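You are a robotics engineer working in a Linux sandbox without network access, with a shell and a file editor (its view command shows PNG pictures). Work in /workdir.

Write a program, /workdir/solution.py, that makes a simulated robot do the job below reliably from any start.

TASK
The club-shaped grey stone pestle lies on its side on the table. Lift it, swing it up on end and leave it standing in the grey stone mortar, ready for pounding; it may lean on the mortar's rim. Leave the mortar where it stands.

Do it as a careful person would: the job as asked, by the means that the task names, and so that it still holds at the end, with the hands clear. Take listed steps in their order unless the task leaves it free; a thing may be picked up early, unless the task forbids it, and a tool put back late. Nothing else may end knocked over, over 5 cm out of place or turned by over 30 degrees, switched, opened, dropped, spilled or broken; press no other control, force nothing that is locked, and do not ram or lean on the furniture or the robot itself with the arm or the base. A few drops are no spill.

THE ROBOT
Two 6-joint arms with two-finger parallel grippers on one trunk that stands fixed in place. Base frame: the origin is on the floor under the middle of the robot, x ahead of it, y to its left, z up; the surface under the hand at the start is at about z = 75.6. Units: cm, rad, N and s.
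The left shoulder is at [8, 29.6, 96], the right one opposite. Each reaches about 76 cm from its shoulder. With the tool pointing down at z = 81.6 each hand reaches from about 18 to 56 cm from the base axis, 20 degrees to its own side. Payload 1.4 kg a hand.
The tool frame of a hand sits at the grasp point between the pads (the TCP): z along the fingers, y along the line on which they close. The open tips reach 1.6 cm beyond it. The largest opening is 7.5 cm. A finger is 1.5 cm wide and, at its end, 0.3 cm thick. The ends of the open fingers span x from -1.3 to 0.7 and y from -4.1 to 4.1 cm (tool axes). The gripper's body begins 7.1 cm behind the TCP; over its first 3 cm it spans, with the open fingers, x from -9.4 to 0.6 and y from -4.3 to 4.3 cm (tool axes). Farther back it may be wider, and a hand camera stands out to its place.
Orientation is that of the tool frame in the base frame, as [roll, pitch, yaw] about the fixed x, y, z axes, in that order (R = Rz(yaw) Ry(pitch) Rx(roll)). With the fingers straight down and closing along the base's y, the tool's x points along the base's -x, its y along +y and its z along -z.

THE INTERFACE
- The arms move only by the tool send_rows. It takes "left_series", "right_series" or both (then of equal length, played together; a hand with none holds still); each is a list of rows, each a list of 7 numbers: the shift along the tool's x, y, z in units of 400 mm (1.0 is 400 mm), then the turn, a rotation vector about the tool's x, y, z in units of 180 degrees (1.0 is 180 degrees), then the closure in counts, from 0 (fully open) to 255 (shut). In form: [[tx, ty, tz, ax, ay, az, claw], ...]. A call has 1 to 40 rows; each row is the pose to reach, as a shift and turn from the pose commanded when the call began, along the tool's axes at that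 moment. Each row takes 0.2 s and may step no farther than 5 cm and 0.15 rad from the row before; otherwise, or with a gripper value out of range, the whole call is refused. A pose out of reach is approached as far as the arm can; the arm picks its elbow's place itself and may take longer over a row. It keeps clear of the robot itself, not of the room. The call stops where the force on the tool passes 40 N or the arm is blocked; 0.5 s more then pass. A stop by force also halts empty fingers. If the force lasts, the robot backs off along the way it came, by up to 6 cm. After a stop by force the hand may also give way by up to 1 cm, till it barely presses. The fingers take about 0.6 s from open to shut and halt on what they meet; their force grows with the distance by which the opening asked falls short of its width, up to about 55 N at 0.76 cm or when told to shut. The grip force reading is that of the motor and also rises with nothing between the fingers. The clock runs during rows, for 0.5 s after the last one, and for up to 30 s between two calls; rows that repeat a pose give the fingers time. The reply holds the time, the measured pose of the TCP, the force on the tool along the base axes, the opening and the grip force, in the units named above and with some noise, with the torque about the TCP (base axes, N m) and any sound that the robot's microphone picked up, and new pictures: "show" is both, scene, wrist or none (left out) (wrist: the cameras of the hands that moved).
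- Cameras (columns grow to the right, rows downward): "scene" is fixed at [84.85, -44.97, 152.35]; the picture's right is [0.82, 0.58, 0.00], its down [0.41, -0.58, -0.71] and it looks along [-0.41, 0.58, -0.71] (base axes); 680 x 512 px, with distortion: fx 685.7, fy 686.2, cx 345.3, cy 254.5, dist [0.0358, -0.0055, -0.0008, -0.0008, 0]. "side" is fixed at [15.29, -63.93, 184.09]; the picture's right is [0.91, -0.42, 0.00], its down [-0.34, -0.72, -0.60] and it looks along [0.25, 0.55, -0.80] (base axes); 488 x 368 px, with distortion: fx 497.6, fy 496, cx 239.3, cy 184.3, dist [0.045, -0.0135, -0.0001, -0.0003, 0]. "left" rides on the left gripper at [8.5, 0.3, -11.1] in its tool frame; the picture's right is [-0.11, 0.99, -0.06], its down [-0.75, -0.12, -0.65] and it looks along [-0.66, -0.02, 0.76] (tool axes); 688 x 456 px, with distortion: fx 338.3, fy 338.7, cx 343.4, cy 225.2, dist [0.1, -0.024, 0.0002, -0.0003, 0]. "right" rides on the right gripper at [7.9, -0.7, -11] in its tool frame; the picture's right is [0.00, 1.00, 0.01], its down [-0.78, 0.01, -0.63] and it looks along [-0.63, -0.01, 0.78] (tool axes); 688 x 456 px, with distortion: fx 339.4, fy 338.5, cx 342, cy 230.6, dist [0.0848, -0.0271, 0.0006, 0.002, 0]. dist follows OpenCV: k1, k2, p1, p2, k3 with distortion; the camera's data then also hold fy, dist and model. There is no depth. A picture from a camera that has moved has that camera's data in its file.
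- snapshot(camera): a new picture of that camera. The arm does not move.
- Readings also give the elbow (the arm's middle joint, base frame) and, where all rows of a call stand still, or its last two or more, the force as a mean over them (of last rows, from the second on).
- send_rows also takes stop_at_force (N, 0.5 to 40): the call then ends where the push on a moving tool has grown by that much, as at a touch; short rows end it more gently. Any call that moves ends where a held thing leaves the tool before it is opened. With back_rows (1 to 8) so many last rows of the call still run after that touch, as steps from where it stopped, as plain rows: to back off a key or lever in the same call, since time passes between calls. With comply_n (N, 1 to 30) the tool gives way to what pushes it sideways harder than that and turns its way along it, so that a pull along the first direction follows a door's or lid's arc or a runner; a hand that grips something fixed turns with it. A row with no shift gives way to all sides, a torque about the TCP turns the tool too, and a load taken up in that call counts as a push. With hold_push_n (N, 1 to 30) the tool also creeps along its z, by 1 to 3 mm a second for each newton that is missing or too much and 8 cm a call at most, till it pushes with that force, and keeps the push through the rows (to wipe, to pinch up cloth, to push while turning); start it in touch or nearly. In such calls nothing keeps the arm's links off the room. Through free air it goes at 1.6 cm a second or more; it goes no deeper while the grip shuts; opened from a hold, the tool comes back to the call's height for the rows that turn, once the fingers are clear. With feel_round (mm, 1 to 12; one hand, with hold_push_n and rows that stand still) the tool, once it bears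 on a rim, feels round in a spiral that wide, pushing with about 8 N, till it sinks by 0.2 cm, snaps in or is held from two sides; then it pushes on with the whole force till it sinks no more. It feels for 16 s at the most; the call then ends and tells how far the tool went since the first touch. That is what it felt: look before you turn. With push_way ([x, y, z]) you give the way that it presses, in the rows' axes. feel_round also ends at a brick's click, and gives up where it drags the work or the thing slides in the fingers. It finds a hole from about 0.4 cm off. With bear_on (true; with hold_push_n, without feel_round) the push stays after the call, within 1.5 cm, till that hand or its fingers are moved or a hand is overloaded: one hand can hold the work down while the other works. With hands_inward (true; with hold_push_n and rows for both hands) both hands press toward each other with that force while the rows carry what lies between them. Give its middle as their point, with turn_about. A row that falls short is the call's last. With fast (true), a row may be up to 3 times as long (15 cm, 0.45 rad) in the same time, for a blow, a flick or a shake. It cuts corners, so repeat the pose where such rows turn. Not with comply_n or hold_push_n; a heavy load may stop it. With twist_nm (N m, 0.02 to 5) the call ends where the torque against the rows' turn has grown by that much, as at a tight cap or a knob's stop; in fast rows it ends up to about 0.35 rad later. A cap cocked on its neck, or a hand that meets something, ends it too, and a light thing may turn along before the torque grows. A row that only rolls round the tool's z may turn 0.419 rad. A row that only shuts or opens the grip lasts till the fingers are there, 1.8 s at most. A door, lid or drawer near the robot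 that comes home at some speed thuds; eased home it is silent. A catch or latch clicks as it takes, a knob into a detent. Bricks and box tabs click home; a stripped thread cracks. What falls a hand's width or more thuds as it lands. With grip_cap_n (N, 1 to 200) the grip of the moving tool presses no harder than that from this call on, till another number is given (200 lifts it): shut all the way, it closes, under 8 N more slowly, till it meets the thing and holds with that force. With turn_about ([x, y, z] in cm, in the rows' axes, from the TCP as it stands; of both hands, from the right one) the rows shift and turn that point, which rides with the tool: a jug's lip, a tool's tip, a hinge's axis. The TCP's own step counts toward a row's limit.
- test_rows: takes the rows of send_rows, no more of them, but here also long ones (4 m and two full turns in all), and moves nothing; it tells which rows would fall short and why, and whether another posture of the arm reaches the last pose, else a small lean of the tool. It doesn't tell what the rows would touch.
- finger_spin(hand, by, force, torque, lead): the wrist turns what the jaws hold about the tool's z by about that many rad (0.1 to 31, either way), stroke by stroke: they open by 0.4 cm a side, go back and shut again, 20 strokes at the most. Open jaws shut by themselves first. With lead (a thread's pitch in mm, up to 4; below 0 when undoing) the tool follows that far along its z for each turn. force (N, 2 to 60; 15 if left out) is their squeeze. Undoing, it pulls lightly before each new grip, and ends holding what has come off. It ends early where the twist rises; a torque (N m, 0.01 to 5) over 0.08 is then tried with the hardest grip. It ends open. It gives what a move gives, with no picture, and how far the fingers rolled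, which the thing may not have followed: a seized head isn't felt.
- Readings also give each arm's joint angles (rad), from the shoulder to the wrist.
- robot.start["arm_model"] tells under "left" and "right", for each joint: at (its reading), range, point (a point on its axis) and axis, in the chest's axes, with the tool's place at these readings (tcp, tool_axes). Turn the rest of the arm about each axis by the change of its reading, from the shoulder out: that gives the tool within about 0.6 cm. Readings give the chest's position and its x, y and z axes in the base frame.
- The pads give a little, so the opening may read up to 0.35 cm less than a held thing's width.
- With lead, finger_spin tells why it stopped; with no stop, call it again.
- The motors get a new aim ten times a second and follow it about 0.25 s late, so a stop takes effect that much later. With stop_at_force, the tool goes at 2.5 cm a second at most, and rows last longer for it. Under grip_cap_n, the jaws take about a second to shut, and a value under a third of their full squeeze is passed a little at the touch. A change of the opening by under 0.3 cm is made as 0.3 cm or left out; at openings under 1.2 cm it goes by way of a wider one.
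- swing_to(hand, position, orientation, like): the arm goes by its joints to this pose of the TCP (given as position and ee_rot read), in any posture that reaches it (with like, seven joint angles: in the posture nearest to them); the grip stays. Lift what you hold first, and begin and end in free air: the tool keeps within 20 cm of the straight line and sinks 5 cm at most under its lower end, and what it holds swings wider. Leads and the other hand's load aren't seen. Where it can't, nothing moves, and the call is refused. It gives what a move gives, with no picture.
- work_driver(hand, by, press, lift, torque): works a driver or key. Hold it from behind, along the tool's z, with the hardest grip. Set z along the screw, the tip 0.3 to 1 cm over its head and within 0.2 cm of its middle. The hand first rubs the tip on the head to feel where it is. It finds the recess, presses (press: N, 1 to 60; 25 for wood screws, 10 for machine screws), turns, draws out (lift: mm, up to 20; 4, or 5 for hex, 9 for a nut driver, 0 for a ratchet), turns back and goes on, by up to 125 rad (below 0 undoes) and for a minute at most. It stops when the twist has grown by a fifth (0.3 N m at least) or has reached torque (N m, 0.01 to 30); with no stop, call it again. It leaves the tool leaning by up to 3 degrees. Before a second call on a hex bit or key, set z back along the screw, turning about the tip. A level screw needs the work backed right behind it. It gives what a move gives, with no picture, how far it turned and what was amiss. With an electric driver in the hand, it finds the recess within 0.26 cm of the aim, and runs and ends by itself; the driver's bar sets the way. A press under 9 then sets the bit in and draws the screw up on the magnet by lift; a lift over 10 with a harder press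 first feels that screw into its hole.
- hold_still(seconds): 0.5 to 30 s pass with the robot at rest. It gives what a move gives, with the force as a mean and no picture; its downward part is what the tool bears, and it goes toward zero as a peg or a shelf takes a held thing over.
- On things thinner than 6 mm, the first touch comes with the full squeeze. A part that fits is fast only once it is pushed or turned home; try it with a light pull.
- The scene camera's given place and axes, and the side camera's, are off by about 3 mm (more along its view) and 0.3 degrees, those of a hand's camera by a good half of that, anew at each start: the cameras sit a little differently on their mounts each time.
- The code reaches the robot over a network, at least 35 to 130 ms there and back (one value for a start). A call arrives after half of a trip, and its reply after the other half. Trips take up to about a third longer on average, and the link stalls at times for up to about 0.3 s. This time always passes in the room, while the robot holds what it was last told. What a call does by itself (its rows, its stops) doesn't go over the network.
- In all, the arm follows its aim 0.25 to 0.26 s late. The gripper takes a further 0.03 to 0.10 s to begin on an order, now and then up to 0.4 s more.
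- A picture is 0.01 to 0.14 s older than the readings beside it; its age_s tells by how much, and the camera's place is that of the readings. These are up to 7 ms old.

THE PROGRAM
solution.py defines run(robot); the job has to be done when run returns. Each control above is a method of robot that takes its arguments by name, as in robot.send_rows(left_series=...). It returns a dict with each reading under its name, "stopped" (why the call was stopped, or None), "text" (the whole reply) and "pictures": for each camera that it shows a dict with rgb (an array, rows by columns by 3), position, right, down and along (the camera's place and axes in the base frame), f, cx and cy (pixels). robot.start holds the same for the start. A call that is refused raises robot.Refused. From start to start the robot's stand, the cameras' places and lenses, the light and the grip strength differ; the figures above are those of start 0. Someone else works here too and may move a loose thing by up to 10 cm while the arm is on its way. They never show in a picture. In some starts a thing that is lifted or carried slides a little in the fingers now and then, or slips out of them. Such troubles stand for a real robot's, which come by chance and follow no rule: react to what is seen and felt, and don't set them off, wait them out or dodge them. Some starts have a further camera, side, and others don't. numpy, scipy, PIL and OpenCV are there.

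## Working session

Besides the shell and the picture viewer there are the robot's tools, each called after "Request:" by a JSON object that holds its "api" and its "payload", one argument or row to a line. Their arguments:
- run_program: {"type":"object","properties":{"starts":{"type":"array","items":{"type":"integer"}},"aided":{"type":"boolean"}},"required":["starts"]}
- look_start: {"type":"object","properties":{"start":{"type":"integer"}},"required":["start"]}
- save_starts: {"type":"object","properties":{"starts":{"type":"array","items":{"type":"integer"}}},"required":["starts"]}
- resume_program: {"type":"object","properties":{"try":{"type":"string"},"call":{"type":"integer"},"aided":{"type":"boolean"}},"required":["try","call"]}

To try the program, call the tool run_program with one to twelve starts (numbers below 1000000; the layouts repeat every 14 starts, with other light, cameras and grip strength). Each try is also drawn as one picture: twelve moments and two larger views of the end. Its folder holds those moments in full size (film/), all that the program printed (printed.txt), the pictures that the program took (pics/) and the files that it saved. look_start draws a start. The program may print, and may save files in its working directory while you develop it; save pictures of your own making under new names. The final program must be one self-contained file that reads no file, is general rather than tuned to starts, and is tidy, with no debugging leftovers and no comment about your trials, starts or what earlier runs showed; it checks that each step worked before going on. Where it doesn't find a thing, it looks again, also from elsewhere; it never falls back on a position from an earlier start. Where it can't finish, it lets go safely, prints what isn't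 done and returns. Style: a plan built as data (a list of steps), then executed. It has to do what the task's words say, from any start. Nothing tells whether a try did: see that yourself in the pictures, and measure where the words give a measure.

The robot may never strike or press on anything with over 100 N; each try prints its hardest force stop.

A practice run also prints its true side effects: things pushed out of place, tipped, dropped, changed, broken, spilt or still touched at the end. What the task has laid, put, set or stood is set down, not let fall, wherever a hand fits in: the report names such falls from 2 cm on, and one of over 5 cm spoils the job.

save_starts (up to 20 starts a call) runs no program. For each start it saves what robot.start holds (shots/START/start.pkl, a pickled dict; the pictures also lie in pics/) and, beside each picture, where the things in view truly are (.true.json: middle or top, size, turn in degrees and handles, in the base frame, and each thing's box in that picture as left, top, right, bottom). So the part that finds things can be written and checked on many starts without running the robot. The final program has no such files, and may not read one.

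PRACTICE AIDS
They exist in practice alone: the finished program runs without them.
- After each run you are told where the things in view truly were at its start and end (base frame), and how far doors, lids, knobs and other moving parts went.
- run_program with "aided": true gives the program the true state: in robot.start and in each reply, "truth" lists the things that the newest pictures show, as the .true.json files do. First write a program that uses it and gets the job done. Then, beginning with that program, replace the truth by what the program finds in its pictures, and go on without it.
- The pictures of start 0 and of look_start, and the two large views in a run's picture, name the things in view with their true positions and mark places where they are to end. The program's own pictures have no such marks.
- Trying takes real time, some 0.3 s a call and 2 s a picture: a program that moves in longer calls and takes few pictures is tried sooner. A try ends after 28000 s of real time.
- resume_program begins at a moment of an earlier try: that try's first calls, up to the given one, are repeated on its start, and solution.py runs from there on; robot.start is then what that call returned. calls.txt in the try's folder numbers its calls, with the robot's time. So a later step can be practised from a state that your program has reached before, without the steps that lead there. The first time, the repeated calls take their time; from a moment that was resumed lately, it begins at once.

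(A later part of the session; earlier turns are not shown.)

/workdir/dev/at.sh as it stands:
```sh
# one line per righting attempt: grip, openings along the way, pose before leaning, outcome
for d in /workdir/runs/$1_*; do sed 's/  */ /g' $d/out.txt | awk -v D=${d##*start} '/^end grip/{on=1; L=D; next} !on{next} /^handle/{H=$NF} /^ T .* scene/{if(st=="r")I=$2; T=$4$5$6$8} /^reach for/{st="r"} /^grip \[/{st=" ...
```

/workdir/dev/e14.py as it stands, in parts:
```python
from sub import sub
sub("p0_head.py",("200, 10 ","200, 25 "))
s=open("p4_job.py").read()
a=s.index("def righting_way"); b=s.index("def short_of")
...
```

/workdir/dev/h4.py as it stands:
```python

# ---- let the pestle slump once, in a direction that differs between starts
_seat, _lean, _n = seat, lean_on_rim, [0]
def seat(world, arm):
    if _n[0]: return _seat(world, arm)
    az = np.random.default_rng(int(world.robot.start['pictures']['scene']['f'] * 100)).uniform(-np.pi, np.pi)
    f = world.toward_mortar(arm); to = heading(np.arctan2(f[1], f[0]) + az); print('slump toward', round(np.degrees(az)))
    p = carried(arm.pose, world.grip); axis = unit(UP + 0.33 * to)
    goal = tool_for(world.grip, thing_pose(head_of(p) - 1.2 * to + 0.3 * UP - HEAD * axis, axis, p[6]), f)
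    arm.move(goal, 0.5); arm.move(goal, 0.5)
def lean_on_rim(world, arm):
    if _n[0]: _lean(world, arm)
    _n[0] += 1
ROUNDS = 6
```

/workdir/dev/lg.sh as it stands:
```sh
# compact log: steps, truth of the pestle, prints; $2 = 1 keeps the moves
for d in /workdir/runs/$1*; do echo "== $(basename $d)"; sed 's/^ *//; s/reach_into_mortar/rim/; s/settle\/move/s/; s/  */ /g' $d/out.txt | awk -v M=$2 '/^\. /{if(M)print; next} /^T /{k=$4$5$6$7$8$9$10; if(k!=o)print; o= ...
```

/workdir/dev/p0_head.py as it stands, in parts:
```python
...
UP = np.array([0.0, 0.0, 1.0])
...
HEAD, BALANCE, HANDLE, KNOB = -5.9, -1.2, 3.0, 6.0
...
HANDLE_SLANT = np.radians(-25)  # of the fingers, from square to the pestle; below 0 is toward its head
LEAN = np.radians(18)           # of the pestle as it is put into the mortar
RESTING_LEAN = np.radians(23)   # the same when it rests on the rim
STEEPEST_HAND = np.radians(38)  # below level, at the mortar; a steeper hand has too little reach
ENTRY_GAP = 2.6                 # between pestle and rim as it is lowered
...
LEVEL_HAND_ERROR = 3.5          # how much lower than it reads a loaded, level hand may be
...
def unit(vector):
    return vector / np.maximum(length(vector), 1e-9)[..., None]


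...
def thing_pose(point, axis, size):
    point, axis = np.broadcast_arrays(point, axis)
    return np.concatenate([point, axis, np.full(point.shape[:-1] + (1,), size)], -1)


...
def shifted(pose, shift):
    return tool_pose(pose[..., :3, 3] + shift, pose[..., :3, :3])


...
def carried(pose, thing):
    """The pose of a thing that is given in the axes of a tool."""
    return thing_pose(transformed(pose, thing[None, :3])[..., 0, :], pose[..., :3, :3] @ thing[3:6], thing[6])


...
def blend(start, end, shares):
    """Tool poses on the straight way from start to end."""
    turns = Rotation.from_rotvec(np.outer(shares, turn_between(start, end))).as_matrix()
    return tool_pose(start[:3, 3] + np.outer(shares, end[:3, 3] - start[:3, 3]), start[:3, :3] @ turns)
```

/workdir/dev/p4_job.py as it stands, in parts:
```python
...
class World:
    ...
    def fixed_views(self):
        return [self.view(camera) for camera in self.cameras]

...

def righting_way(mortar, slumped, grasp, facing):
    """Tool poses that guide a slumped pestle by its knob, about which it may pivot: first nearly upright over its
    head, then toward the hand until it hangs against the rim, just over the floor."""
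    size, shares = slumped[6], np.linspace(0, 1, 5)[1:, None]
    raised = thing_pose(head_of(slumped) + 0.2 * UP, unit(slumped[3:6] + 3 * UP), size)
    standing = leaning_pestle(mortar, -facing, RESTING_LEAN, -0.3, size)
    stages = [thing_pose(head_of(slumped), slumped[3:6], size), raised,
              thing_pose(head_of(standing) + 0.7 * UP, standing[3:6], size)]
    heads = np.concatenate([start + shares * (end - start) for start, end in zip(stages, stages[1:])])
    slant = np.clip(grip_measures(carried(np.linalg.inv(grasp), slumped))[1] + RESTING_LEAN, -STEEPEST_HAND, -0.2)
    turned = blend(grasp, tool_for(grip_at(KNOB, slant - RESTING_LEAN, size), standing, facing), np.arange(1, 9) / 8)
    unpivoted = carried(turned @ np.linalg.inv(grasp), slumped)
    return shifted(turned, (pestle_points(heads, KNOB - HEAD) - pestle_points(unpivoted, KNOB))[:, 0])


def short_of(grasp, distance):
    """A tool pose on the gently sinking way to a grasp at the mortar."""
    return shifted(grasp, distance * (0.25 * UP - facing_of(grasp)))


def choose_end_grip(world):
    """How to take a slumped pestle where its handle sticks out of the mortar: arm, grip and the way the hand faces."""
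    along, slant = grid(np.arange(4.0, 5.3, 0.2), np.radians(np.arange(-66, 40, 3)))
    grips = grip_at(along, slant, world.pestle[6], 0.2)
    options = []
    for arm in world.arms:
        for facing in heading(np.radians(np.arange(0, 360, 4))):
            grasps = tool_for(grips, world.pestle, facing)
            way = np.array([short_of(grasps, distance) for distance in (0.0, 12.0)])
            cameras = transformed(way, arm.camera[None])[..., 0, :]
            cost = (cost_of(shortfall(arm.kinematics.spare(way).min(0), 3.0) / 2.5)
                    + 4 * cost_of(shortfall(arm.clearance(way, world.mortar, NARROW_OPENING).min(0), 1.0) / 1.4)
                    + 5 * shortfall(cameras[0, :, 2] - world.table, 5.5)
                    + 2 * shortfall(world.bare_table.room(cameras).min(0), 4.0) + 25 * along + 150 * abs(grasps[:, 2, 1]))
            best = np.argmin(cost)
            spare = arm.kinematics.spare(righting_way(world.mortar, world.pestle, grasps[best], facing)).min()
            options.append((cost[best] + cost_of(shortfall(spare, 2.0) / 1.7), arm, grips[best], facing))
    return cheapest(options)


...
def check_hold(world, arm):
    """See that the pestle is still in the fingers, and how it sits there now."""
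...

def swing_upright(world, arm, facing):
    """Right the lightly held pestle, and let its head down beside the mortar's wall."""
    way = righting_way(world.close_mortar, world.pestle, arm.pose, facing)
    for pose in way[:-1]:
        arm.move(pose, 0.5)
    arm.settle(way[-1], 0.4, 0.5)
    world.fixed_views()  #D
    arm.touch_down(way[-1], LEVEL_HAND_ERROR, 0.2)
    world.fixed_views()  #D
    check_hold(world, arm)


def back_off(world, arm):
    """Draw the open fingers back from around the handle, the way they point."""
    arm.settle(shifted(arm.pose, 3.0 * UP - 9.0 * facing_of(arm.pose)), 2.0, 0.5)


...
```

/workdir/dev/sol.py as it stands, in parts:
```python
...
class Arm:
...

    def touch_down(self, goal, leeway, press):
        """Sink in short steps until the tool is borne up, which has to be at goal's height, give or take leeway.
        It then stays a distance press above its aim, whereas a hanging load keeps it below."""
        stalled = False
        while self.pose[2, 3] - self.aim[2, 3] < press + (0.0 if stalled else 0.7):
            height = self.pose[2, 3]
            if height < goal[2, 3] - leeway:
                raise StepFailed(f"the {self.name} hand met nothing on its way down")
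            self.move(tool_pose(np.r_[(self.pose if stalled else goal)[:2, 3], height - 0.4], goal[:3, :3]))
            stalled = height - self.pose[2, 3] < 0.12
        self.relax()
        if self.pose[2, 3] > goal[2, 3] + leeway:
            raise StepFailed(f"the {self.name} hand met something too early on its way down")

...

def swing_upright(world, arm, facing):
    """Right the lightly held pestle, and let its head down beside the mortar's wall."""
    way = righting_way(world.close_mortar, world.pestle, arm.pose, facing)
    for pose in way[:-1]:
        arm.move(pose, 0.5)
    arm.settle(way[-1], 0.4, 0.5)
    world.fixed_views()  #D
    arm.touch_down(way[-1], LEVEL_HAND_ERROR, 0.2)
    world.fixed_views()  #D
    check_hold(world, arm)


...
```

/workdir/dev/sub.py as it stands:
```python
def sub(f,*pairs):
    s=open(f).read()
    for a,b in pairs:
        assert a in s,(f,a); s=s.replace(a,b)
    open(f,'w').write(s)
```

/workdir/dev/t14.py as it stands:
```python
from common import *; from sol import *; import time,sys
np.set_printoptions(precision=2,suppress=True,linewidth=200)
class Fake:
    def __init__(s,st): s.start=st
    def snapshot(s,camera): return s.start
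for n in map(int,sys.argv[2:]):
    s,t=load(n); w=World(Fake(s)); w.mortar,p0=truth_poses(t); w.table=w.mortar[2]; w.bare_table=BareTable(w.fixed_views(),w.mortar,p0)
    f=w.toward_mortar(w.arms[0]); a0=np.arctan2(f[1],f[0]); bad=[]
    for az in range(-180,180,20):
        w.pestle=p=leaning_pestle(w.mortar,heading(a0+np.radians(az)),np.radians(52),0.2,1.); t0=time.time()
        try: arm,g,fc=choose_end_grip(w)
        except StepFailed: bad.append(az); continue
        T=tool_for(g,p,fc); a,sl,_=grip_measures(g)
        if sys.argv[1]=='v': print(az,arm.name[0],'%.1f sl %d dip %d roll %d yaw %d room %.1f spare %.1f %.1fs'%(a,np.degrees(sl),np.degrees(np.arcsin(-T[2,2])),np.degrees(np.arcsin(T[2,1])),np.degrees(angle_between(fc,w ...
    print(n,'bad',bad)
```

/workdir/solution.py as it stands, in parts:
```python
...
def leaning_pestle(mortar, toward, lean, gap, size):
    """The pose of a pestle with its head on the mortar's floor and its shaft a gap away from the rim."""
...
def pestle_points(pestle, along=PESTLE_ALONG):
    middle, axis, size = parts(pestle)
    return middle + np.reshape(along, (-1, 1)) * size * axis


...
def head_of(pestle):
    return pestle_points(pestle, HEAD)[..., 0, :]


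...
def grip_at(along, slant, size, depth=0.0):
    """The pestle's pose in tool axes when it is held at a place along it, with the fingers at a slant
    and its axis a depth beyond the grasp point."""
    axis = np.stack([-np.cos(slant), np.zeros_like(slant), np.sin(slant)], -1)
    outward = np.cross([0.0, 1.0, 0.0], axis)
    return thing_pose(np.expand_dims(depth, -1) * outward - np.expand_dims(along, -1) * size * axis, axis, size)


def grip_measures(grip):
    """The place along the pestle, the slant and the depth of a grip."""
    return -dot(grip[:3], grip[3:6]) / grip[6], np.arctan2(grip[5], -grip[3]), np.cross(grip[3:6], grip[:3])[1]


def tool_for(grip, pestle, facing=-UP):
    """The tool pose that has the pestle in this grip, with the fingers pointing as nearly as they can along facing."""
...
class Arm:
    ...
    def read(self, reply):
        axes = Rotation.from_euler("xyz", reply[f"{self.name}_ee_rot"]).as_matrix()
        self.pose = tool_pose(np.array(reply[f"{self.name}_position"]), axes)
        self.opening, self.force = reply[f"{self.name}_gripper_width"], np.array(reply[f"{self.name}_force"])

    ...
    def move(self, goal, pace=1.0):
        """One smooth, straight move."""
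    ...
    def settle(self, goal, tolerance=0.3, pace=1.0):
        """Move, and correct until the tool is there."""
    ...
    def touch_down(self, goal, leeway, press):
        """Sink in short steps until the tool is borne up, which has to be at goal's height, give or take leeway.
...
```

Request:
{"api": "run_program", "payload": {
  "starts": [101,102,104,105,106,107,108,109,110,111],
  "aided": true
}}

```text
start 101: the program ran to its end; ended at 258 s after 157 calls; force stops 0; side effects: none; picture: runs/026_start101/film.png
truly, at the start (base frame, cm): pestle middle [61.2, -0.6, 77.3], turned -94.0 degrees; stone mortar middle [60.3, -17.2, 80.0], turned -76.0 degrees
truly, at the end (base frame, cm): pestle middle [56.5, -15.5, 85.3], turned -115.0 degrees; stone mortar middle [60.3, -17.2, 80.0], turned -76.0 degrees; spring roll middle [60.2, -36.6, 77.3], turned -108.0 degrees

start 102: the program ran to its end; ended at 184 s after 115 calls; force stops 0; side effects: none; picture: runs/026_start102/film.png
truly, at the start (base frame, cm): pestle middle [60.3, 6.7, 78.0], turned -87.0 degrees; stone mortar middle [60.7, -8.7, 80.7], turned -90.0 degrees; spring roll middle [68.3, -35.4, 78.0], turned -51.0 degrees; spring roll middle [71.9, -34.5, 78.0], turned -44.0 degrees; dinner plate middle [72.2, -32.7, 77.3], turned -46.0 degrees; spring roll middle [73.0, -31.3, 78.0], turned -47.0 degrees; garlic clove middle [71.9, -17.8, 76.7], turned -56.0 degrees; spring roll middle [76.1, -29.9, 78.0], turned -40.0 degrees; mango chunk middle [78.6, 15.3, 78.2], turned 161.0 degrees; small speckled bowl middle [80.1, 14.8, 78.9], turned -79.0 degrees
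truly, at the end (base frame, cm): pestle middle [64.5, -9.7, 85.5], turned -121.0 degrees; stone mortar middle [60.7, -8.7, 80.7], turned -90.0 degrees

start 104: the program ran to its end; ended at 262 s after 163 calls; force stops 0; side effects: none; picture: runs/026_start104/film.png
truly, at the start (base frame, cm): pestle middle [62.4, 17.7, 77.3], turned -85.0 degrees; stone mortar middle [62.8, 1.3, 80.0], turned -82.0 degrees; spring roll middle [74.9, -26.8, 77.3], turned -37.0 degrees; spring roll middle [78.2, -25.1, 77.3], turned -30.0 degrees; dinner plate middle [78.1, -23.2, 76.6], turned -32.0 degrees; spring roll wrapper middle [73.1, -51.7, 77.3], its own corners [[63.4, -44.6, 77.3], [66.0, -61.4, 77.3], [82.8, -58.8, 77.3], [80.2, -42.0, 77.3]], 100% lying open; spring roll middle [78.6, -21.7, 77.3], turned -33.0 degrees; rolling board middle [73.1, -51.7, 76.5], turned -85.0 degrees; garlic clove middle [74.7, -6.5, 76.0], turned -54.0 degrees; spring roll middle [81.2, -19.6, 77.3], turned -26.0 degrees
truly, at the end (base frame, cm): pestle middle [59.2, 3.0, 84.9], turned -109.0 degrees; stone mortar middle [62.8, 1.3, 80.0], turned -82.0 degrees

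start 105: the program ran to its end; ended at 268 s after 162 calls; force stops 0; side effects: none; picture: runs/026_start105/film.png
truly, at the start (base frame, cm): pestle middle [62.6, 10.4, 76.8], turned -85.0 degrees; stone mortar middle [64.9, -5.6, 79.5], turned -78.0 degrees
truly, at the end (base frame, cm): pestle middle [62.3, -2.4, 84.6], turned -136.0 degrees; stone mortar middle [64.9, -5.6, 79.5], turned -78.0 degrees

start 106: the program ran to its end; ended at 294 s after 180 calls; force stops 0; side effects: none; picture: runs/026_start106/film.png
truly, at the start (base frame, cm): pestle middle [63.2, 17.1, 78.5], turned -83.0 degrees; stone mortar middle [65.9, 0.1, 81.2], turned -85.0 degrees; spring roll middle [79.6, -20.0, 78.5], turned -137.0 degrees; spring roll middle [78.9, -16.3, 78.5], turned -144.0 degrees; spring roll wrapper middle [76.3, -51.8, 78.5], its own corners [[66.4, -45.1, 78.5], [69.6, -61.8, 78.5], [86.3, -58.6, 78.5], [83.1, -41.9, 78.5]], 100% lying open; rolling board middle [76.3, -51.8, 77.6], turned -83.0 degrees; dinner plate middle [81.4, -20.3, 77.8], turned -139.0 degrees; garlic clove middle [76.3, -6.6, 77.2], turned -52.0 degrees
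truly, at the end (base frame, cm): pestle middle [63.1, 3.1, 86.4], turned -138.0 degrees; stone mortar middle [65.9, 0.1, 81.2], turned -85.0 degrees

start 107: the program ran to its end; ended at 338 s after 196 calls; force stops 0; side effects: none; picture: runs/026_start107/film.png
truly, at the start (base frame, cm): pestle middle [63.8, 13.3, 77.9], turned -86.0 degrees; stone mortar middle [65.6, -2.2, 80.7], turned -90.0 degrees; spring roll middle [66.3, -23.6, 78.0], turned -136.0 degrees; spring roll middle [67.4, -27.1, 78.0], turned -129.0 degrees; dinner plate middle [69.3, -27.3, 77.3], turned -131.0 degrees; spring roll middle [70.7, -28.0, 78.0], turned -132.0 degrees; spring roll middle [72.3, -30.9, 78.0], turned -125.0 degrees; garlic clove middle [75.5, -11.0, 76.7], turned -55.0 degrees; spring roll wrapper middle [73.0, -56.2, 78.0], its own corners [[63.5, -48.9, 78.0], [65.7, -65.8, 78.0], [82.6, -63.5, 78.0], [80.3, -46.6, 78.0]], 100% lying open; rolling board middle [73.0, -56.2, 77.1], turned -86.0 degrees
truly, at the end (base frame, cm): pestle middle [61.6, -1.3, 85.8], turned -71.0 degrees; stone mortar middle [65.6, -2.2, 80.7], turned -90.0 degrees

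start 108: the program ran to its end; ended at 258 s after 155 calls; force stops 0; side effects: none; picture: runs/026_start108/film.png
truly, at the start (base frame, cm): pestle middle [58.4, 5.7, 78.5], turned -94.0 degrees; stone mortar middle [56.8, -9.4, 81.2], turned -95.0 degrees; spring roll middle [62.5, -39.5, 78.5], turned -66.0 degrees; spring roll middle [66.2, -39.6, 78.5], turned -59.0 degrees; dinner plate middle [67.0, -37.9, 77.8], turned -61.0 degrees; spring roll middle [68.1, -36.8, 78.5], turned -62.0 degrees; garlic clove middle [66.7, -20.0, 77.2], turned -63.0 degrees; spring roll middle [71.4, -36.2, 78.5], turned -55.0 degrees; spring roll wrapper middle [58.1, -64.4, 78.3], its own corners [[49.6, -55.9, 78.3], [49.5, -72.9, 78.3], [66.5, -72.9, 78.3], [66.6, -55.9, 78.3]], 100% lying open; rolling board middle [58.1, -64.4, 77.6], turned -94.0 degrees
truly, at the end (base frame, cm): pestle middle [55.0, -5.6, 86.5], turned -108.0 degrees; stone mortar middle [56.8, -9.4, 81.2], turned -95.0 degrees; spring roll middle [62.5, -39.5, 78.5], turned -66.0 degrees

start 109: the program ran to its end; ended at 240 s after 149 calls; force stops 0; side effects: none; picture: runs/026_start109/film.png
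truly, at the start (base frame, cm): pestle middle [64.3, 6.9, 78.0], turned -88.0 degrees; stone mortar middle [65.8, -8.0, 80.7], turned -75.0 degrees; spring roll middle [65.2, -32.3, 78.0], turned -63.0 degrees; spring roll middle [68.9, -32.2, 78.0], turned -56.0 degrees; dinner plate middle [69.6, -30.5, 77.3], turned -58.0 degrees; spring roll middle [70.7, -29.4, 78.0], turned -59.0 degrees; spring roll middle [74.0, -28.6, 78.0], turned -52.0 degrees; garlic clove middle [75.5, -17.7, 76.7], turned -57.0 degrees; mango chunk middle [81.1, 18.4, 78.2], turned 127.0 degrees
truly, at the end (base frame, cm): pestle middle [61.7, -7.7, 85.8], turned -86.0 degrees; stone mortar middle [65.8, -8.0, 80.7], turned -75.0 degrees

start 110: the program ran to its end; ended at 343 s after 215 calls; force stops 0; side effects: none; picture: runs/026_start110/film.png
truly, at the start (base frame, cm): pestle middle [64.0, 13.9, 77.8], turned -88.0 degrees; stone mortar middle [66.0, -2.4, 80.6], turned -90.0 degrees; spring roll middle [65.2, -21.5, 77.9], turned -121.0 degrees; spring roll middle [67.3, -24.6, 77.9], turned -114.0 degrees; dinner plate middle [69.1, -24.3, 77.2], turned -116.0 degrees; spring roll middle [70.7, -24.6, 77.9], turned -117.0 degrees; spring roll middle [73.1, -27.0, 77.9], turned -110.0 degrees; spring roll wrapper middle [71.3, -55.9, 77.8], its own corners [[62.0, -48.3, 77.8], [63.7, -65.2, 77.8], [80.7, -63.4, 77.8], [78.9, -46.5, 77.8]], 100% lying open; garlic clove middle [75.0, -10.8, 76.6], turned -57.0 degrees; rolling board middle [71.3, -55.9, 77.0], turned -88.0 degrees
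truly, at the end (base frame, cm): pestle middle [63.2, -5.4, 85.9], turned -72.0 degrees; stone mortar middle [66.0, -2.4, 80.6], turned -90.0 degrees

start 111: the program ran to its end; ended at 566 s after 356 calls; force stops 0; side effects: none; picture: runs/026_start111/film.png
truly, at the start (base frame, cm): pestle middle [64.9, 14.0, 77.1], turned -87.0 degrees; stone mortar middle [67.2, -1.7, 79.8], turned -89.0 degrees; spring roll middle [65.8, -24.8, 77.1], turned -118.0 degrees; spring roll middle [68.0, -27.8, 77.1], turned -111.0 degrees; dinner plate middle [69.8, -27.4, 76.4], turned -113.0 degrees; spring roll middle [71.3, -27.6, 77.1], turned -114.0 degrees; spring roll middle [73.8, -29.9, 77.1], turned -107.0 degrees; garlic clove middle [76.1, -10.6, 75.8], turned -57.0 degrees; spring roll wrapper middle [72.7, -55.7, 77.1], its own corners [[63.3, -48.2, 77.1], [65.3, -65.1, 77.1], [82.2, -63.2, 77.1], [80.2, -46.3, 77.1]], 100% lying open; rolling board middle [72.7, -55.7, 76.2], turned -87.0 degrees
truly, at the end (base frame, cm): pestle middle [65.6, 0.1, 83.4], turned -165.0 degrees; stone mortar middle [67.2, -1.6, 79.8], turned -89.0 degrees
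```

```bash
cd /workdir/dev; sh at.sh 026; grep -c "out of reach" ../runs/026*/out.txt | grep -v ":0"
```

```text
101 #126 q[0.65] [ 4. -0.89 -0.02 2.72] 2.81 2.81 2.81 2.81 2.81 2.81 2.81 2.81 2.81 2.81 2.81 2.81 2.81 2.81 | [[56.4,-15.5,85.6],22] > [[56.5,-15.5,85.3],22] Donestands in th
104 #128 q[0.91] [4.2 0.36 0.07 2.77] 2.83 2.83 2.83 2.83 2.83 2.83 2.83 2.8 2.73 | [[59.1,2.9,85.2],31] > [[59.2,3.0,84.9],33] Donestands in th
105 #127 q[0.66] [ 4.04 -1.15 0.05 2.75] 2.77 2.77 2.77 2.77 2.77 2.77 2.77 2.77 2.77 2.77 2.77 | [[62.4,-2.5,84.6],29] > [[62.3,-2.4,84.6],30] Donestands in th
106 #150 q[0.88] [ 4.03 -1.15 0.11 2.75] 2.77 2.77 2.77 2.77 2.77 2.77 2.77 2.77 2.77 | [[63.0,3.1,86.7],25] > [[63.1,3.1,86.4],25] Donestands in th
107 #128 q[0.63] [4.21 0.21 0.25 2.77] 2.74 2.71 2.71 1.06 |  > [[67.6,-3.5,84.3],52] That stopped in 
107 #157 q[0.7] [4.47 0.21 0.21 2.77] 2.76 2.74 2.71 2.71 2.71 2.71 2.74 2.74 2.74 2.74 2.62 2.62 2.62 2.62 | [[61.6,-1.6,85.8],28] > [[61.6,-1.3,85.8],28] Donestands in th
108 #119 q[0.78] [4.2 0.52 0.27 2.8 ] 2.82 2.82 2.79 2.79 2.79 2.79 2.79 2.79 2.79 2.79 | [[55.0,-5.7,86.5],22] > [[55.0,-5.6,86.5],23] Donestands in th
109 #118 q[0.87] [ 4.6 -1.11 0.39 2.8 ] 2.79 2.79 2.79 2.79 2.75 2.75 2.75 2.68 2.66 2.66 | [[61.4,-7.7,86.7],28] > [[61.7,-7.7,85.8],28] Donestands in th
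110 #131 q[0.34] [4.03 0.57 0.21 2.75] 2.75 2.75 2.75 2.75 2.75 2.77 2.77 2.77 2.77 2.77 2.75 2.75 2.75 2.75 | [[62.5,-5.6,86.5],46] > [[63.3,-4.8,85.0],40] That the pestle 
110 #180 q[0.87] [ 4.03 -1.16 0.18 2.77] 2.77 2.77 2.77 2.75 2.75 2.75 2.75 2.75 2.75 2.75 2.75 2.75 2.75 | [[63.2,-5.2,86.0],18] > [[63.2,-5.4,85.9],21] Donestands in th
111 #128 q[0.81] [ 3.93 -1. 0.1 2.78] 2.83 2.8 2.8 2.76 2.69 2.69 2.69 2.69 2.69 2.69 2.69 2.69 2.69 | [[66.4,0.3,84.5],37] > [[65.9,0.3,83.4],52] That the pestle 
111 #182 q[0.84] [ 4.66 -1.11 0.36 2.78] 2.87 2.87 2.83 2.8 2.76 2.76 2.73 2.76 2.76 2.76 2.76 2.76 2.76 2.76 | [[66.8,0.2,84.6],35] > [[66.1,0.5,83.4],52] That the pestle 
111 #238 q[0.81] [ 4.84 -1.16 0.35 2.8 ] 2.87 2.87 2.8 2.76 2.76 2.76 2.76 2.73 2.73 2.73 2.73 2.73 2.73 | [[66.3,0.6,84.8],30] > [[66.0,0.4,83.4],52] That the pestle 
111 #287 q[0.82] [ 5.02 -1.15 0.28 2.82] 2.9 2.9 2.83 2.59 2.59 2.59 1.29 |  > [[66.0,0.4,83.4],52] That stopped in 
111 #313 q[0.84] [ 4.69 -1.16 0.27 2.79] 2.87 2.87 2.87 2.83 2.83 2.83 2.8 2.76 2.73 2.73 2.73 2.73 2.73 2.73 | [[65.8,0.6,84.8],30] > [[65.6,0.1,83.4],52] That the pestle 
```

```bash
cd /workdir/dev; sh lg.sh 026_start111 1 | sed -n '/^end grip/,$p' | sed 's/swing_upright/su/; s/touch_down/td/; s/lead //; s/ F \[[^]]*\]//' | grep -v "let_go\|survey\|park\|rim/" | head -42 | cut -c1-90; sh lg.sh 026_start110 | sed -n '/^end grip/,$p' | head -10 | cut -c1-100
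```

```text
end grip left [ 4. -0.99 0.2 ] [ 0.67 -0.74 0. ] [64.84 1.27 83.94 -0.29 0.54 0.79 1. ]
reach for the slumped pestle
handle [ 0.7 -0.15 -0.84] [0.83]
handle [ 0.54 -0.16 -0.77] [0.81]
grip it lightly
. 130 shut_fingers/set_fingers 213.3 l [64.13, 3.23, 86.22] [-0.05 -0.01 -0.58] 2.83 
grip [ 3.93 -1. 0.1 2.78] 2.83
swing it upright
. 131 su/move 214.7 l [64.36, 2.65, 86.54] [ 0.29 -0.42 -0.07] 2.8 
. 132 su/move 216.3 l [65.15, 1.58, 87.38] [ 0.48 -0.87 0.29] 2.8 
. 133 su/move 218.4 l [66.16, -0.11, 88.67] [ 0.32 -0.8 -0.12] 2.76 
. 134 su/move 220.4 l [66.92, -1.38, 89.26] [ 0.08 -0.64 -0.79] 2.69 
. 135 su/move 221.8 l [66.68, -1.22, 89.2] [-0.71 0.36 -1.42] 2.69 
. 136 su/move 223.4 l [65.35, 0.4, 88.59] [-0.95 0.71 -1.5 ] 2.69 
. 137 su/move 224.8 l [63.88, 2.03, 87.65] [-0.51 0.41 -0.76] 2.69 
. 138 su/s 225.9 l [63.03, 2.86, 86.96] [0.01 0.24 0.52] 2.69 
. 139 su/s 227.3 l [62.98, 2.95, 86.98] [ 0.58 -0.02 1.78] 2.69 
. 140 su/s 228.7 l [63.01, 2.93, 87.01] [ 1.13 -0.26 3.01] 2.69 
. 141 su/s 230.1 l [63.05, 2.98, 87.13] [ 1.63 -0.55 4.12] 2.69 
. 142 su/s 231.7 l [63.63, 2.79, 87.94] [ 1.55 -0.65 4.42] 2.69 
T 143 scene [[65.2, 0.7, 84.4], -154.0, 38] [67.2, -1.7, 79.8]
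. 145 su/td/move 233.1 l [63.83, 2.66, 87.96] [ 1.28 -0.62 4. ] 2.69 
. 146 su/td/move 234.2 l [63.83, 2.71, 87.92] [ 1.28 -0.67 3.64] 2.69 
. 147 su/td/move 235.4 l [63.82, 2.75, 87.9] [ 1.29 -0.71 3.26] 2.69 
. 148 su/td/move 236.6 l [63.81, 2.71, 87.9] [ 1.3 -0.67 2.86] 2.69 
. 149 su/td/move 237.8 l [63.78, 2.71, 87.91] [ 1.33 -0.67 2.45] 2.69 
. 150 su/td/move 239.0 l [63.81, 2.71, 87.88] [ 1.3 -0.67 2.08] 2.69 
. 151 su/td/move 240.2 l [63.93, 2.61, 87.89] [ 1.18 -0.57 1.67] 2.69 
. 152 su/td/move 241.3 l [64.07, 2.58, 87.83] [ 1.04 -0.54 1.33] 2.69 
. 153 su/td/move 242.5 l [64.23, 2.46, 87.83] [ 0.88 -0.42 0.93] 2.69 
. 154 su/td/move 243.7 l [64.33, 2.36, 87.84] [ 0.78 -0.32 0.52] 2.69 
. 155 su/td/move 244.9 l [64.4, 2.33, 87.81] [ 0.71 -0.29 0.15] 2.69 
. 156 su/td/move 246.1 l [64.66, 2.18, 87.76] [ 0.45 -0.14 -0.2 ] 2.69 
. 157 su/td/move 247.2 l [64.69, 2.11, 87.79] [ 0.42 -0.07 -0.63] 2.69 
. 158 su/td/relax 248.8 l [64.66, 2.0, 87.84] [ 0.03 0.11 -0.05] 2.69 
T 159 scene [[66.4, 0.3, 84.5], -155.0, 37] [67.2, -1.7, 79.8]
let go
back off
. 164 back_off/s 259.1 l [58.69, 8.81, 90.25] [0.03 0.03 0.54] 7.49 
see that the pestle stands
T 167 scene [[65.9, 0.3, 83.4], -161.0, 52] [67.2, -1.7, 79.8]
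standing [65.92 0.26 83.18 -0.53 0.57 0.62 0.99] 0.7334575056439933
end grip right [4. 0.58 0.2 ] [0.67 0.74 0. ] [68.48 -1.34 84.22 0.53 0.59 0.61 0.99]
reach for the slumped pestle
handle [-0.66 0.15 -1.47] [0.7]
handle [0.53 1.35 0.08] [0.34]
grip it lightly
grip [4.03 0.57 0.21 2.75] 2.75
swing it upright
T 147 scene [[61.9, -6.3, 88.2], -70.0, 36] [66.0, -2.4, 80.6]
T 157 scene [[62.5, -5.6, 86.5], -67.0, 46] [66.0, -2.4, 80.6]
let go
```

```bash
cd /workdir/dev; export OMP_NUM_THREADS=1 OPENBLAS_NUM_THREADS=1
cat > e15.py <<'EOF'
from sub import sub
s=open("p4_job.py").read()
a=s.index("def righting_way"); b=s.index("def short_of")
s=s[:a]+'''def righting_ways(mortar, slumped, grasp, facing):
    """Two runs of tool poses that guide a slumped pestle by its knob, about which it may pivot: the first swings it
    nearly upright over its head, the second brings it toward the hand until it hangs against the rim."""
    size, shares = slumped[6], np.linspace(0, 1, 5)[1:, None]
    standing = leaning_pestle(mortar, -facing, LEAN, -0.3, size)
    heads = np.array([head_of(slumped), head_of(slumped) + 1.1 * UP, head_of(standing) + 1.1 * UP])
    stages = thing_pose(heads, np.array([slumped[3:6], unit(slumped[3:6] + 3 * UP), standing[3:6]]), size)
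    stages = np.concatenate([start + shares * (end - start) for start, end in zip(stages, stages[1:])])
    slant = grip_measures(carried(np.linalg.inv(grasp), slumped))[1]
    last_grip = grip_at(KNOB, np.clip(slant, -LEAN - STEEPEST_HAND, HANDLE_SLANT), size)
    turned = blend(grasp, tool_for(last_grip, standing, facing), np.linspace(0, 1, len(stages) + 1)[1:])
    unpivoted = carried(turned @ np.linalg.inv(grasp), slumped)
    return np.split(shifted(turned, (pestle_points(stages, KNOB - HEAD) - pestle_points(unpivoted, KNOB))[:, 0]), 2)


'''+s[b:]
a=s.index("def swing_upright"); b=s.index("def back_off")
s=s[:a]+'''def swing_upright(world, arm, facing):
    """Right the lightly held pestle, and let its head down beside the mortar's wall."""
    for way in righting_ways(world.close_mortar, world.pestle, arm.pose, facing):
        for pose in way[:-1]:
            arm.move(pose, 0.5)
        arm.settle(way[-1], 0.5, 0.5)
        world.fixed_views()  #D
    arm.touch_down(shifted(way[-1], -UP), LEVEL_HAND_ERROR, 0.2)
    world.fixed_views()  #D
    check_hold(world, arm)


'''+s[b:]
open("p4_job.py","w").write(s)
sub("p0_head.py",("RESTING_LEAN = np.radians(23)   # the same when it rests on the rim\n",""))
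sub("p4_job.py",('''            spare = arm.kinematics.spare(righting_way(world.mortar, world.pestle, grasps[best], facing)).min()
''','''            ways = righting_ways(world.mortar, world.pestle, grasps[best], facing)
            spare = arm.kinematics.spare(np.array(ways)).min()
'''))
EOF
python e15.py; sh mk.sh; cat h4.py >> ../solution.py; python t14.py q 2 8 10 13
```

```text
2 bad []
8 bad []
10 bad []
13 bad []
```

Request:
{"api": "run_program", "payload": {
  "starts": [111,110,107,100,103,112,113,585230,18422,152877],
  "aided": true
}}

```text
start 111: the program ran to its end; ended at 312 s after 189 calls; force stops 0; side effects: none; picture: runs/027_start111/film.png
truly, at the start (base frame, cm): pestle middle [64.9, 14.0, 77.1], turned -87.0 degrees; stone mortar middle [67.2, -1.7, 79.8], turned -89.0 degrees; spring roll middle [65.8, -24.8, 77.1], turned -118.0 degrees; spring roll middle [68.0, -27.8, 77.1], turned -111.0 degrees; dinner plate middle [69.8, -27.4, 76.4], turned -113.0 degrees; spring roll middle [71.3, -27.6, 77.1], turned -114.0 degrees; spring roll middle [73.8, -29.9, 77.1], turned -107.0 degrees; garlic clove middle [76.1, -10.6, 75.8], turned -57.0 degrees; spring roll wrapper middle [72.7, -55.7, 77.1], its own corners [[63.3, -48.2, 77.1], [65.3, -65.1, 77.1], [82.2, -63.2, 77.1], [80.2, -46.3, 77.1]], 100% lying open; rolling board middle [72.7, -55.7, 76.2], turned -87.0 degrees
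truly, at the end (base frame, cm): pestle middle [64.9, 1.7, 85.0], turned -95.0 degrees; stone mortar middle [67.2, -1.6, 79.8], turned -89.0 degrees

start 110: the program ran to its end; ended at 276 s after 171 calls; force stops 0; side effects: none; picture: runs/027_start110/film.png
truly, at the start (base frame, cm): pestle middle [64.0, 13.9, 77.8], turned -88.0 degrees; stone mortar middle [66.0, -2.4, 80.6], turned -90.0 degrees; spring roll middle [65.2, -21.5, 77.9], turned -121.0 degrees; spring roll middle [67.3, -24.6, 77.9], turned -114.0 degrees; dinner plate middle [69.1, -24.3, 77.2], turned -116.0 degrees; spring roll middle [70.7, -24.6, 77.9], turned -117.0 degrees; spring roll middle [73.1, -27.0, 77.9], turned -110.0 degrees; spring roll wrapper middle [71.3, -55.9, 77.8], its own corners [[62.0, -48.3, 77.8], [63.7, -65.2, 77.8], [80.7, -63.4, 77.8], [78.9, -46.5, 77.8]], 100% lying open; garlic clove middle [75.0, -10.8, 76.6], turned -57.0 degrees; rolling board middle [71.3, -55.9, 77.0], turned -88.0 degrees
truly, at the end (base frame, cm): pestle middle [62.0, -2.6, 85.7], turned -65.0 degrees; stone mortar middle [66.0, -2.4, 80.6], turned -90.0 degrees

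start 107: the program ran to its end; ended at 271 s after 168 calls; force stops 0; side effects: none; picture: runs/027_start107/film.png
truly, at the start (base frame, cm): pestle middle [63.8, 13.3, 77.9], turned -86.0 degrees; stone mortar middle [65.6, -2.2, 80.7], turned -90.0 degrees; spring roll middle [66.3, -23.6, 78.0], turned -136.0 degrees; spring roll middle [67.4, -27.1, 78.0], turned -129.0 degrees; dinner plate middle [69.3, -27.3, 77.3], turned -131.0 degrees; spring roll middle [70.7, -28.0, 78.0], turned -132.0 degrees; spring roll middle [72.3, -30.9, 78.0], turned -125.0 degrees; garlic clove middle [75.5, -11.0, 76.7], turned -55.0 degrees; spring roll wrapper middle [73.0, -56.2, 78.0], its own corners [[63.5, -48.9, 78.0], [65.7, -65.8, 78.0], [82.6, -63.5, 78.0], [80.3, -46.6, 78.0]], 100% lying open; rolling board middle [73.0, -56.2, 77.1], turned -86.0 degrees
truly, at the end (base frame, cm): pestle middle [61.6, -1.1, 85.9], turned -49.0 degrees; stone mortar middle [65.6, -2.2, 80.7], turned -90.0 degrees

start 100: the program ran to its end; ended at 263 s after 156 calls; force stops 0; side effects: none; picture: runs/027_start100/film.png
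truly, at the start (base frame, cm): pestle middle [65.1, 12.3, 78.6], turned -85.0 degrees; stone mortar middle [67.6, -4.3, 81.3], turned -67.0 degrees; spring roll middle [69.1, -21.9, 78.7], turned -129.0 degrees; spring roll middle [70.7, -25.3, 78.7], turned -122.0 degrees; dinner plate middle [72.6, -25.2, 78.0], turned -124.0 degrees; spring roll middle [74.1, -25.7, 78.7], turned -125.0 degrees; spring roll middle [76.1, -28.4, 78.7], turned -118.0 degrees; garlic clove middle [77.2, -11.9, 77.4], turned -54.0 degrees
truly, at the end (base frame, cm): pestle middle [64.8, -1.4, 86.7], turned 167.0 degrees; stone mortar middle [67.6, -4.3, 81.3], turned -67.0 degrees

start 103: the program ran to its end; ended at 357 s after 209 calls; force stops 0; side effects: none; picture: runs/027_start103/film.png
truly, at the start (base frame, cm): pestle middle [63.0, 1.7, 77.3], turned -96.0 degrees; stone mortar middle [61.6, -12.8, 80.0], turned -94.0 degrees
truly, at the end (base frame, cm): pestle middle [59.5, -14.0, 83.6], turned -128.0 degrees; stone mortar middle [61.6, -12.8, 80.0], turned -94.0 degrees; spring roll middle [58.2, -36.7, 77.3], turned -155.0 degrees; spring roll middle [58.2, -40.4, 77.3], turned -148.0 degrees; dinner plate middle [59.9, -41.2, 76.6], turned -150.0 degrees; spring roll middle [61.0, -42.3, 77.3], turned -151.0 degrees

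start 112: the program ran to its end; ended at 263 s after 161 calls; force stops 0; side effects: none; picture: runs/027_start112/film.png
truly, at the start (base frame, cm): pestle middle [57.8, 18.0, 77.3], turned -84.0 degrees; stone mortar middle [60.8, 1.6, 80.0], turned -76.0 degrees; spring roll middle [60.4, -21.4, 77.3], turned -123.0 degrees; spring roll middle [58.9, -18.0, 77.3], turned -130.0 degrees; dinner plate middle [62.3, -21.3, 76.6], turned -125.0 degrees; spring roll middle [63.7, -21.9, 77.3], turned -126.0 degrees; spring roll middle [65.7, -24.6, 77.3], turned -119.0 degrees; spring roll wrapper middle [69.6, -51.1, 77.3], its own corners [[59.8, -44.2, 77.3], [62.7, -60.9, 77.3], [79.4, -58.1, 77.3], [76.5, -41.3, 77.3]], 100% lying open; rolling board middle [69.6, -51.1, 76.5], turned -84.0 degrees; garlic clove middle [70.4, -5.9, 76.0], turned -53.0 degrees
truly, at the end (base frame, cm): pestle middle [56.9, 2.3, 85.1], turned -115.0 degrees; stone mortar middle [60.8, 1.6, 80.0], turned -76.0 degrees; spring roll middle [58.9, -18.0, 77.3], turned -130.0 degrees; spring roll middle [60.4, -21.4, 77.3], turned -123.0 degrees

start 113: the program ran to its end; ended at 264 s after 169 calls; force stops 0; side effects: none; picture: runs/027_start113/film.png
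truly, at the start (base frame, cm): pestle middle [59.4, 4.9, 77.9], turned -89.0 degrees; stone mortar middle [58.9, -10.2, 80.7], turned -100.0 degrees; spring roll middle [65.3, -40.2, 78.0], turned -49.0 degrees; spring roll middle [68.8, -39.3, 78.0], turned -42.0 degrees; spring roll middle [69.8, -36.0, 78.0], turned -45.0 degrees; dinner plate middle [69.1, -37.4, 77.3], turned -44.0 degrees; garlic clove middle [69.9, -20.1, 76.7], turned -58.0 degrees; spring roll middle [72.8, -34.5, 78.0], turned -38.0 degrees; spring roll wrapper middle [65.1, -65.1, 77.9], its own corners [[55.9, -57.3, 77.9], [57.3, -74.2, 77.9], [74.3, -72.8, 77.9], [72.9, -55.9, 77.9]], 100% lying open; rolling board middle [65.1, -65.1, 77.1], turned -89.0 degrees
truly, at the end (base frame, cm): pestle middle [55.1, -9.4, 85.5], turned -131.0 degrees; stone mortar middle [58.9, -10.2, 80.7], turned -100.0 degrees

start 585230: the program ran to its end; ended at 493 s after 272 calls; force stops 0; side effects: none; picture: runs/027_start585230/film.png
truly, at the start (base frame, cm): pestle middle [65.1, 12.3, 78.6], turned -85.0 degrees; stone mortar middle [67.6, -4.3, 81.3], turned -67.0 degrees; spring roll middle [69.1, -21.9, 78.7], turned -129.0 degrees; spring roll middle [70.7, -25.3, 78.7], turned -122.0 degrees; dinner plate middle [72.6, -25.2, 78.0], turned -124.0 degrees; spring roll middle [74.1, -25.7, 78.7], turned -125.0 degrees; spring roll middle [76.1, -28.4, 78.7], turned -118.0 degrees; garlic clove middle [77.2, -11.9, 77.4], turned -54.0 degrees
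truly, at the end (base frame, cm): pestle middle [69.9, -4.3, 85.0], turned 118.0 degrees; stone mortar middle [67.6, -4.3, 81.3], turned -67.0 degrees

start 18422: the program ran to its end; ended at 525 s after 302 calls; force stops 0; side effects: none; picture: runs/027_start18422/film.png
truly, at the start (base frame, cm): pestle middle [64.0, 13.9, 77.8], turned -88.0 degrees; stone mortar middle [66.0, -2.4, 80.6], turned -90.0 degrees; spring roll middle [65.2, -21.5, 77.9], turned -121.0 degrees; spring roll middle [67.3, -24.6, 77.9], turned -114.0 degrees; dinner plate middle [69.1, -24.3, 77.2], turned -116.0 degrees; spring roll middle [70.7, -24.6, 77.9], turned -117.0 degrees; spring roll middle [73.1, -27.0, 77.9], turned -110.0 degrees; spring roll wrapper middle [71.3, -55.9, 77.8], its own corners [[62.0, -48.3, 77.8], [63.7, -65.2, 77.8], [80.7, -63.4, 77.8], [78.9, -46.5, 77.8]], 100% lying open; garlic clove middle [75.0, -10.8, 76.6], turned -57.0 degrees; rolling board middle [71.3, -55.9, 77.0], turned -88.0 degrees
truly, at the end (base frame, cm): pestle middle [64.0, -5.9, 85.9], turned -163.0 degrees; stone mortar middle [66.0, -2.5, 80.6], turned -89.0 degrees

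start 152877: the program ran to its end; ended at 180 s after 108 calls; force stops 0; side effects: none; picture: runs/027_start152877/film.png
truly, at the start (base frame, cm): pestle middle [64.3, 6.9, 78.0], turned -88.0 degrees; stone mortar middle [65.8, -8.0, 80.7], turned -75.0 degrees; spring roll middle [65.2, -32.3, 78.0], turned -63.0 degrees; spring roll middle [68.9, -32.2, 78.0], turned -56.0 degrees; dinner plate middle [69.6, -30.5, 77.3], turned -58.0 degrees; spring roll middle [70.7, -29.4, 78.0], turned -59.0 degrees; spring roll middle [74.0, -28.6, 78.0], turned -52.0 degrees; garlic clove middle [75.5, -17.7, 76.7], turned -57.0 degrees; mango chunk middle [81.1, 18.4, 78.2], turned 127.0 degrees
truly, at the end (base frame, cm): pestle middle [61.8, -7.1, 86.0], turned -123.0 degrees; stone mortar middle [65.8, -8.0, 80.7], turned -75.0 degrees
```

```bash
cd /workdir/dev; sh at.sh 027 | sed -E 's/\] ([0-9.]+) .* ([0-9.]+) \|/] \1..\2 |/'; grep -c "out of reach" ../runs/027*/out.txt | grep -v ":0"
```

```text
100 #115 q[0.73] [4.1 0.31 0.09 2.81] 2.86..2.78 | [[65.1,-1.7,86.9],16] > [[64.8,-1.4,86.7],22] Donestands in th
103 #154 q[0.91] [ 4.92 -1.1 0.16 2.83] 2.59..2.52 | [[58.0,-15.0,86.9],15] > [[59.5,-13.9,83.6],52] That the pestle 
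103 #201 q[0.81] [ 4.89 -1.11 0.23 2.82] 2.59..0.0 |  > [[59.5,-13.9,83.6],52] That stopped in 
107 #127 q[0.72] [4.23 0.15 0.3 2.76] 2.71..2.71 | [[61.6,-1.2,85.9],27] > [[61.6,-1.1,85.9],27] Donestands in th
110 #132 q[0.73] [4.02 0.1 0.14 2.79] 2.82..2.75 | [[62.0,-2.6,85.8],29] > [[62.0,-2.6,85.7],29] Donestands in th
111 #127 q[0.81] [ 3.88 -1.05 0.06 2.75] 2.8..1.12 |  > [[65.2,1.3,84.2],41] That stopped in 
111 #151 q[0.81] [ 4.77 -1.16 0.22 2.86] 2.8..2.69 | [[65.2,1.3,85.2],19] > [[64.9,1.7,85.0],24] Donestands in th
112 #119 q[0.74] [4.19 0.53 0.23 2.77] 2.84..2.73 | [[56.9,2.3,85.1],28] > [[56.9,2.3,85.1],28] Donestands in th
113 #126 q[0.79] [4.98 0.26 0.07 2.78] 2.81..2.81 | [[55.1,-9.4,85.5],34] > [[55.1,-9.4,85.5],34] Donestands in th
18422 #145 q[0.69] [4.11 0.37 0.22 2.74] 2.83..0.68 |  > [[67.0,-4.7,84.3],51] That stopped in 
18422 #174 q[0.52] [4.53 0.68 0.2 2.78] 2.89..0.0 |  > [[65.9,-1.4,87.2],12] That stopped in 
18422 #209 q[0.81] [ 5.09 -0.95 0.26 2.8 ] 2.56..2.56 | [[64.9,-6.0,86.1],17] > [[65.0,-4.5,84.2],52] That the pestle 
18422 #260 q[0.68] [ 4.37 -1.05 0.06 2.78] 2.63..2.52 | [[64.0,-6.0,86.0],19] > [[64.0,-5.9,85.9],20] Donestands in th
585230 #264 q[0.55] [3.95 0.52 0.14 2.79] 2.76..0.85 |  > [[69.9,-4.4,85.0],52] That stopped in 
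```

```bash
cd /workdir/dev && cat final.sh mk.sh && wc -l p*.py && cat p0.py p1.py
```

```text
cd /workdir/dev; cat p[0-9]_*.py | grep -v '#D$' > ../solution.py
cd /workdir/dev; cat p[0-9]_*.py > sol.py; cat sol.py wrap.py > ../solution.py; echo "_NOSIDE = ${1:-False}" >> ../solution.py
  149 p0_head.py
  133 p1_shapes.py
  282 p2_vision.py
  166 p3_arm.py
  604 p4_job.py
    8 pv.py
 1342 totalcat: p0.py: No such file or directory
cat: p1.py: No such file or directory
```

```bash
cd /workdir/dev && cat p2.py p3.py
```

```text
cat: p2.py: No such file or directory
cat: p3.py: No such file or directory
```

```bash
cd /workdir/dev && cat p4.py
```

```text
cat: p4.py: No such file or directory
```

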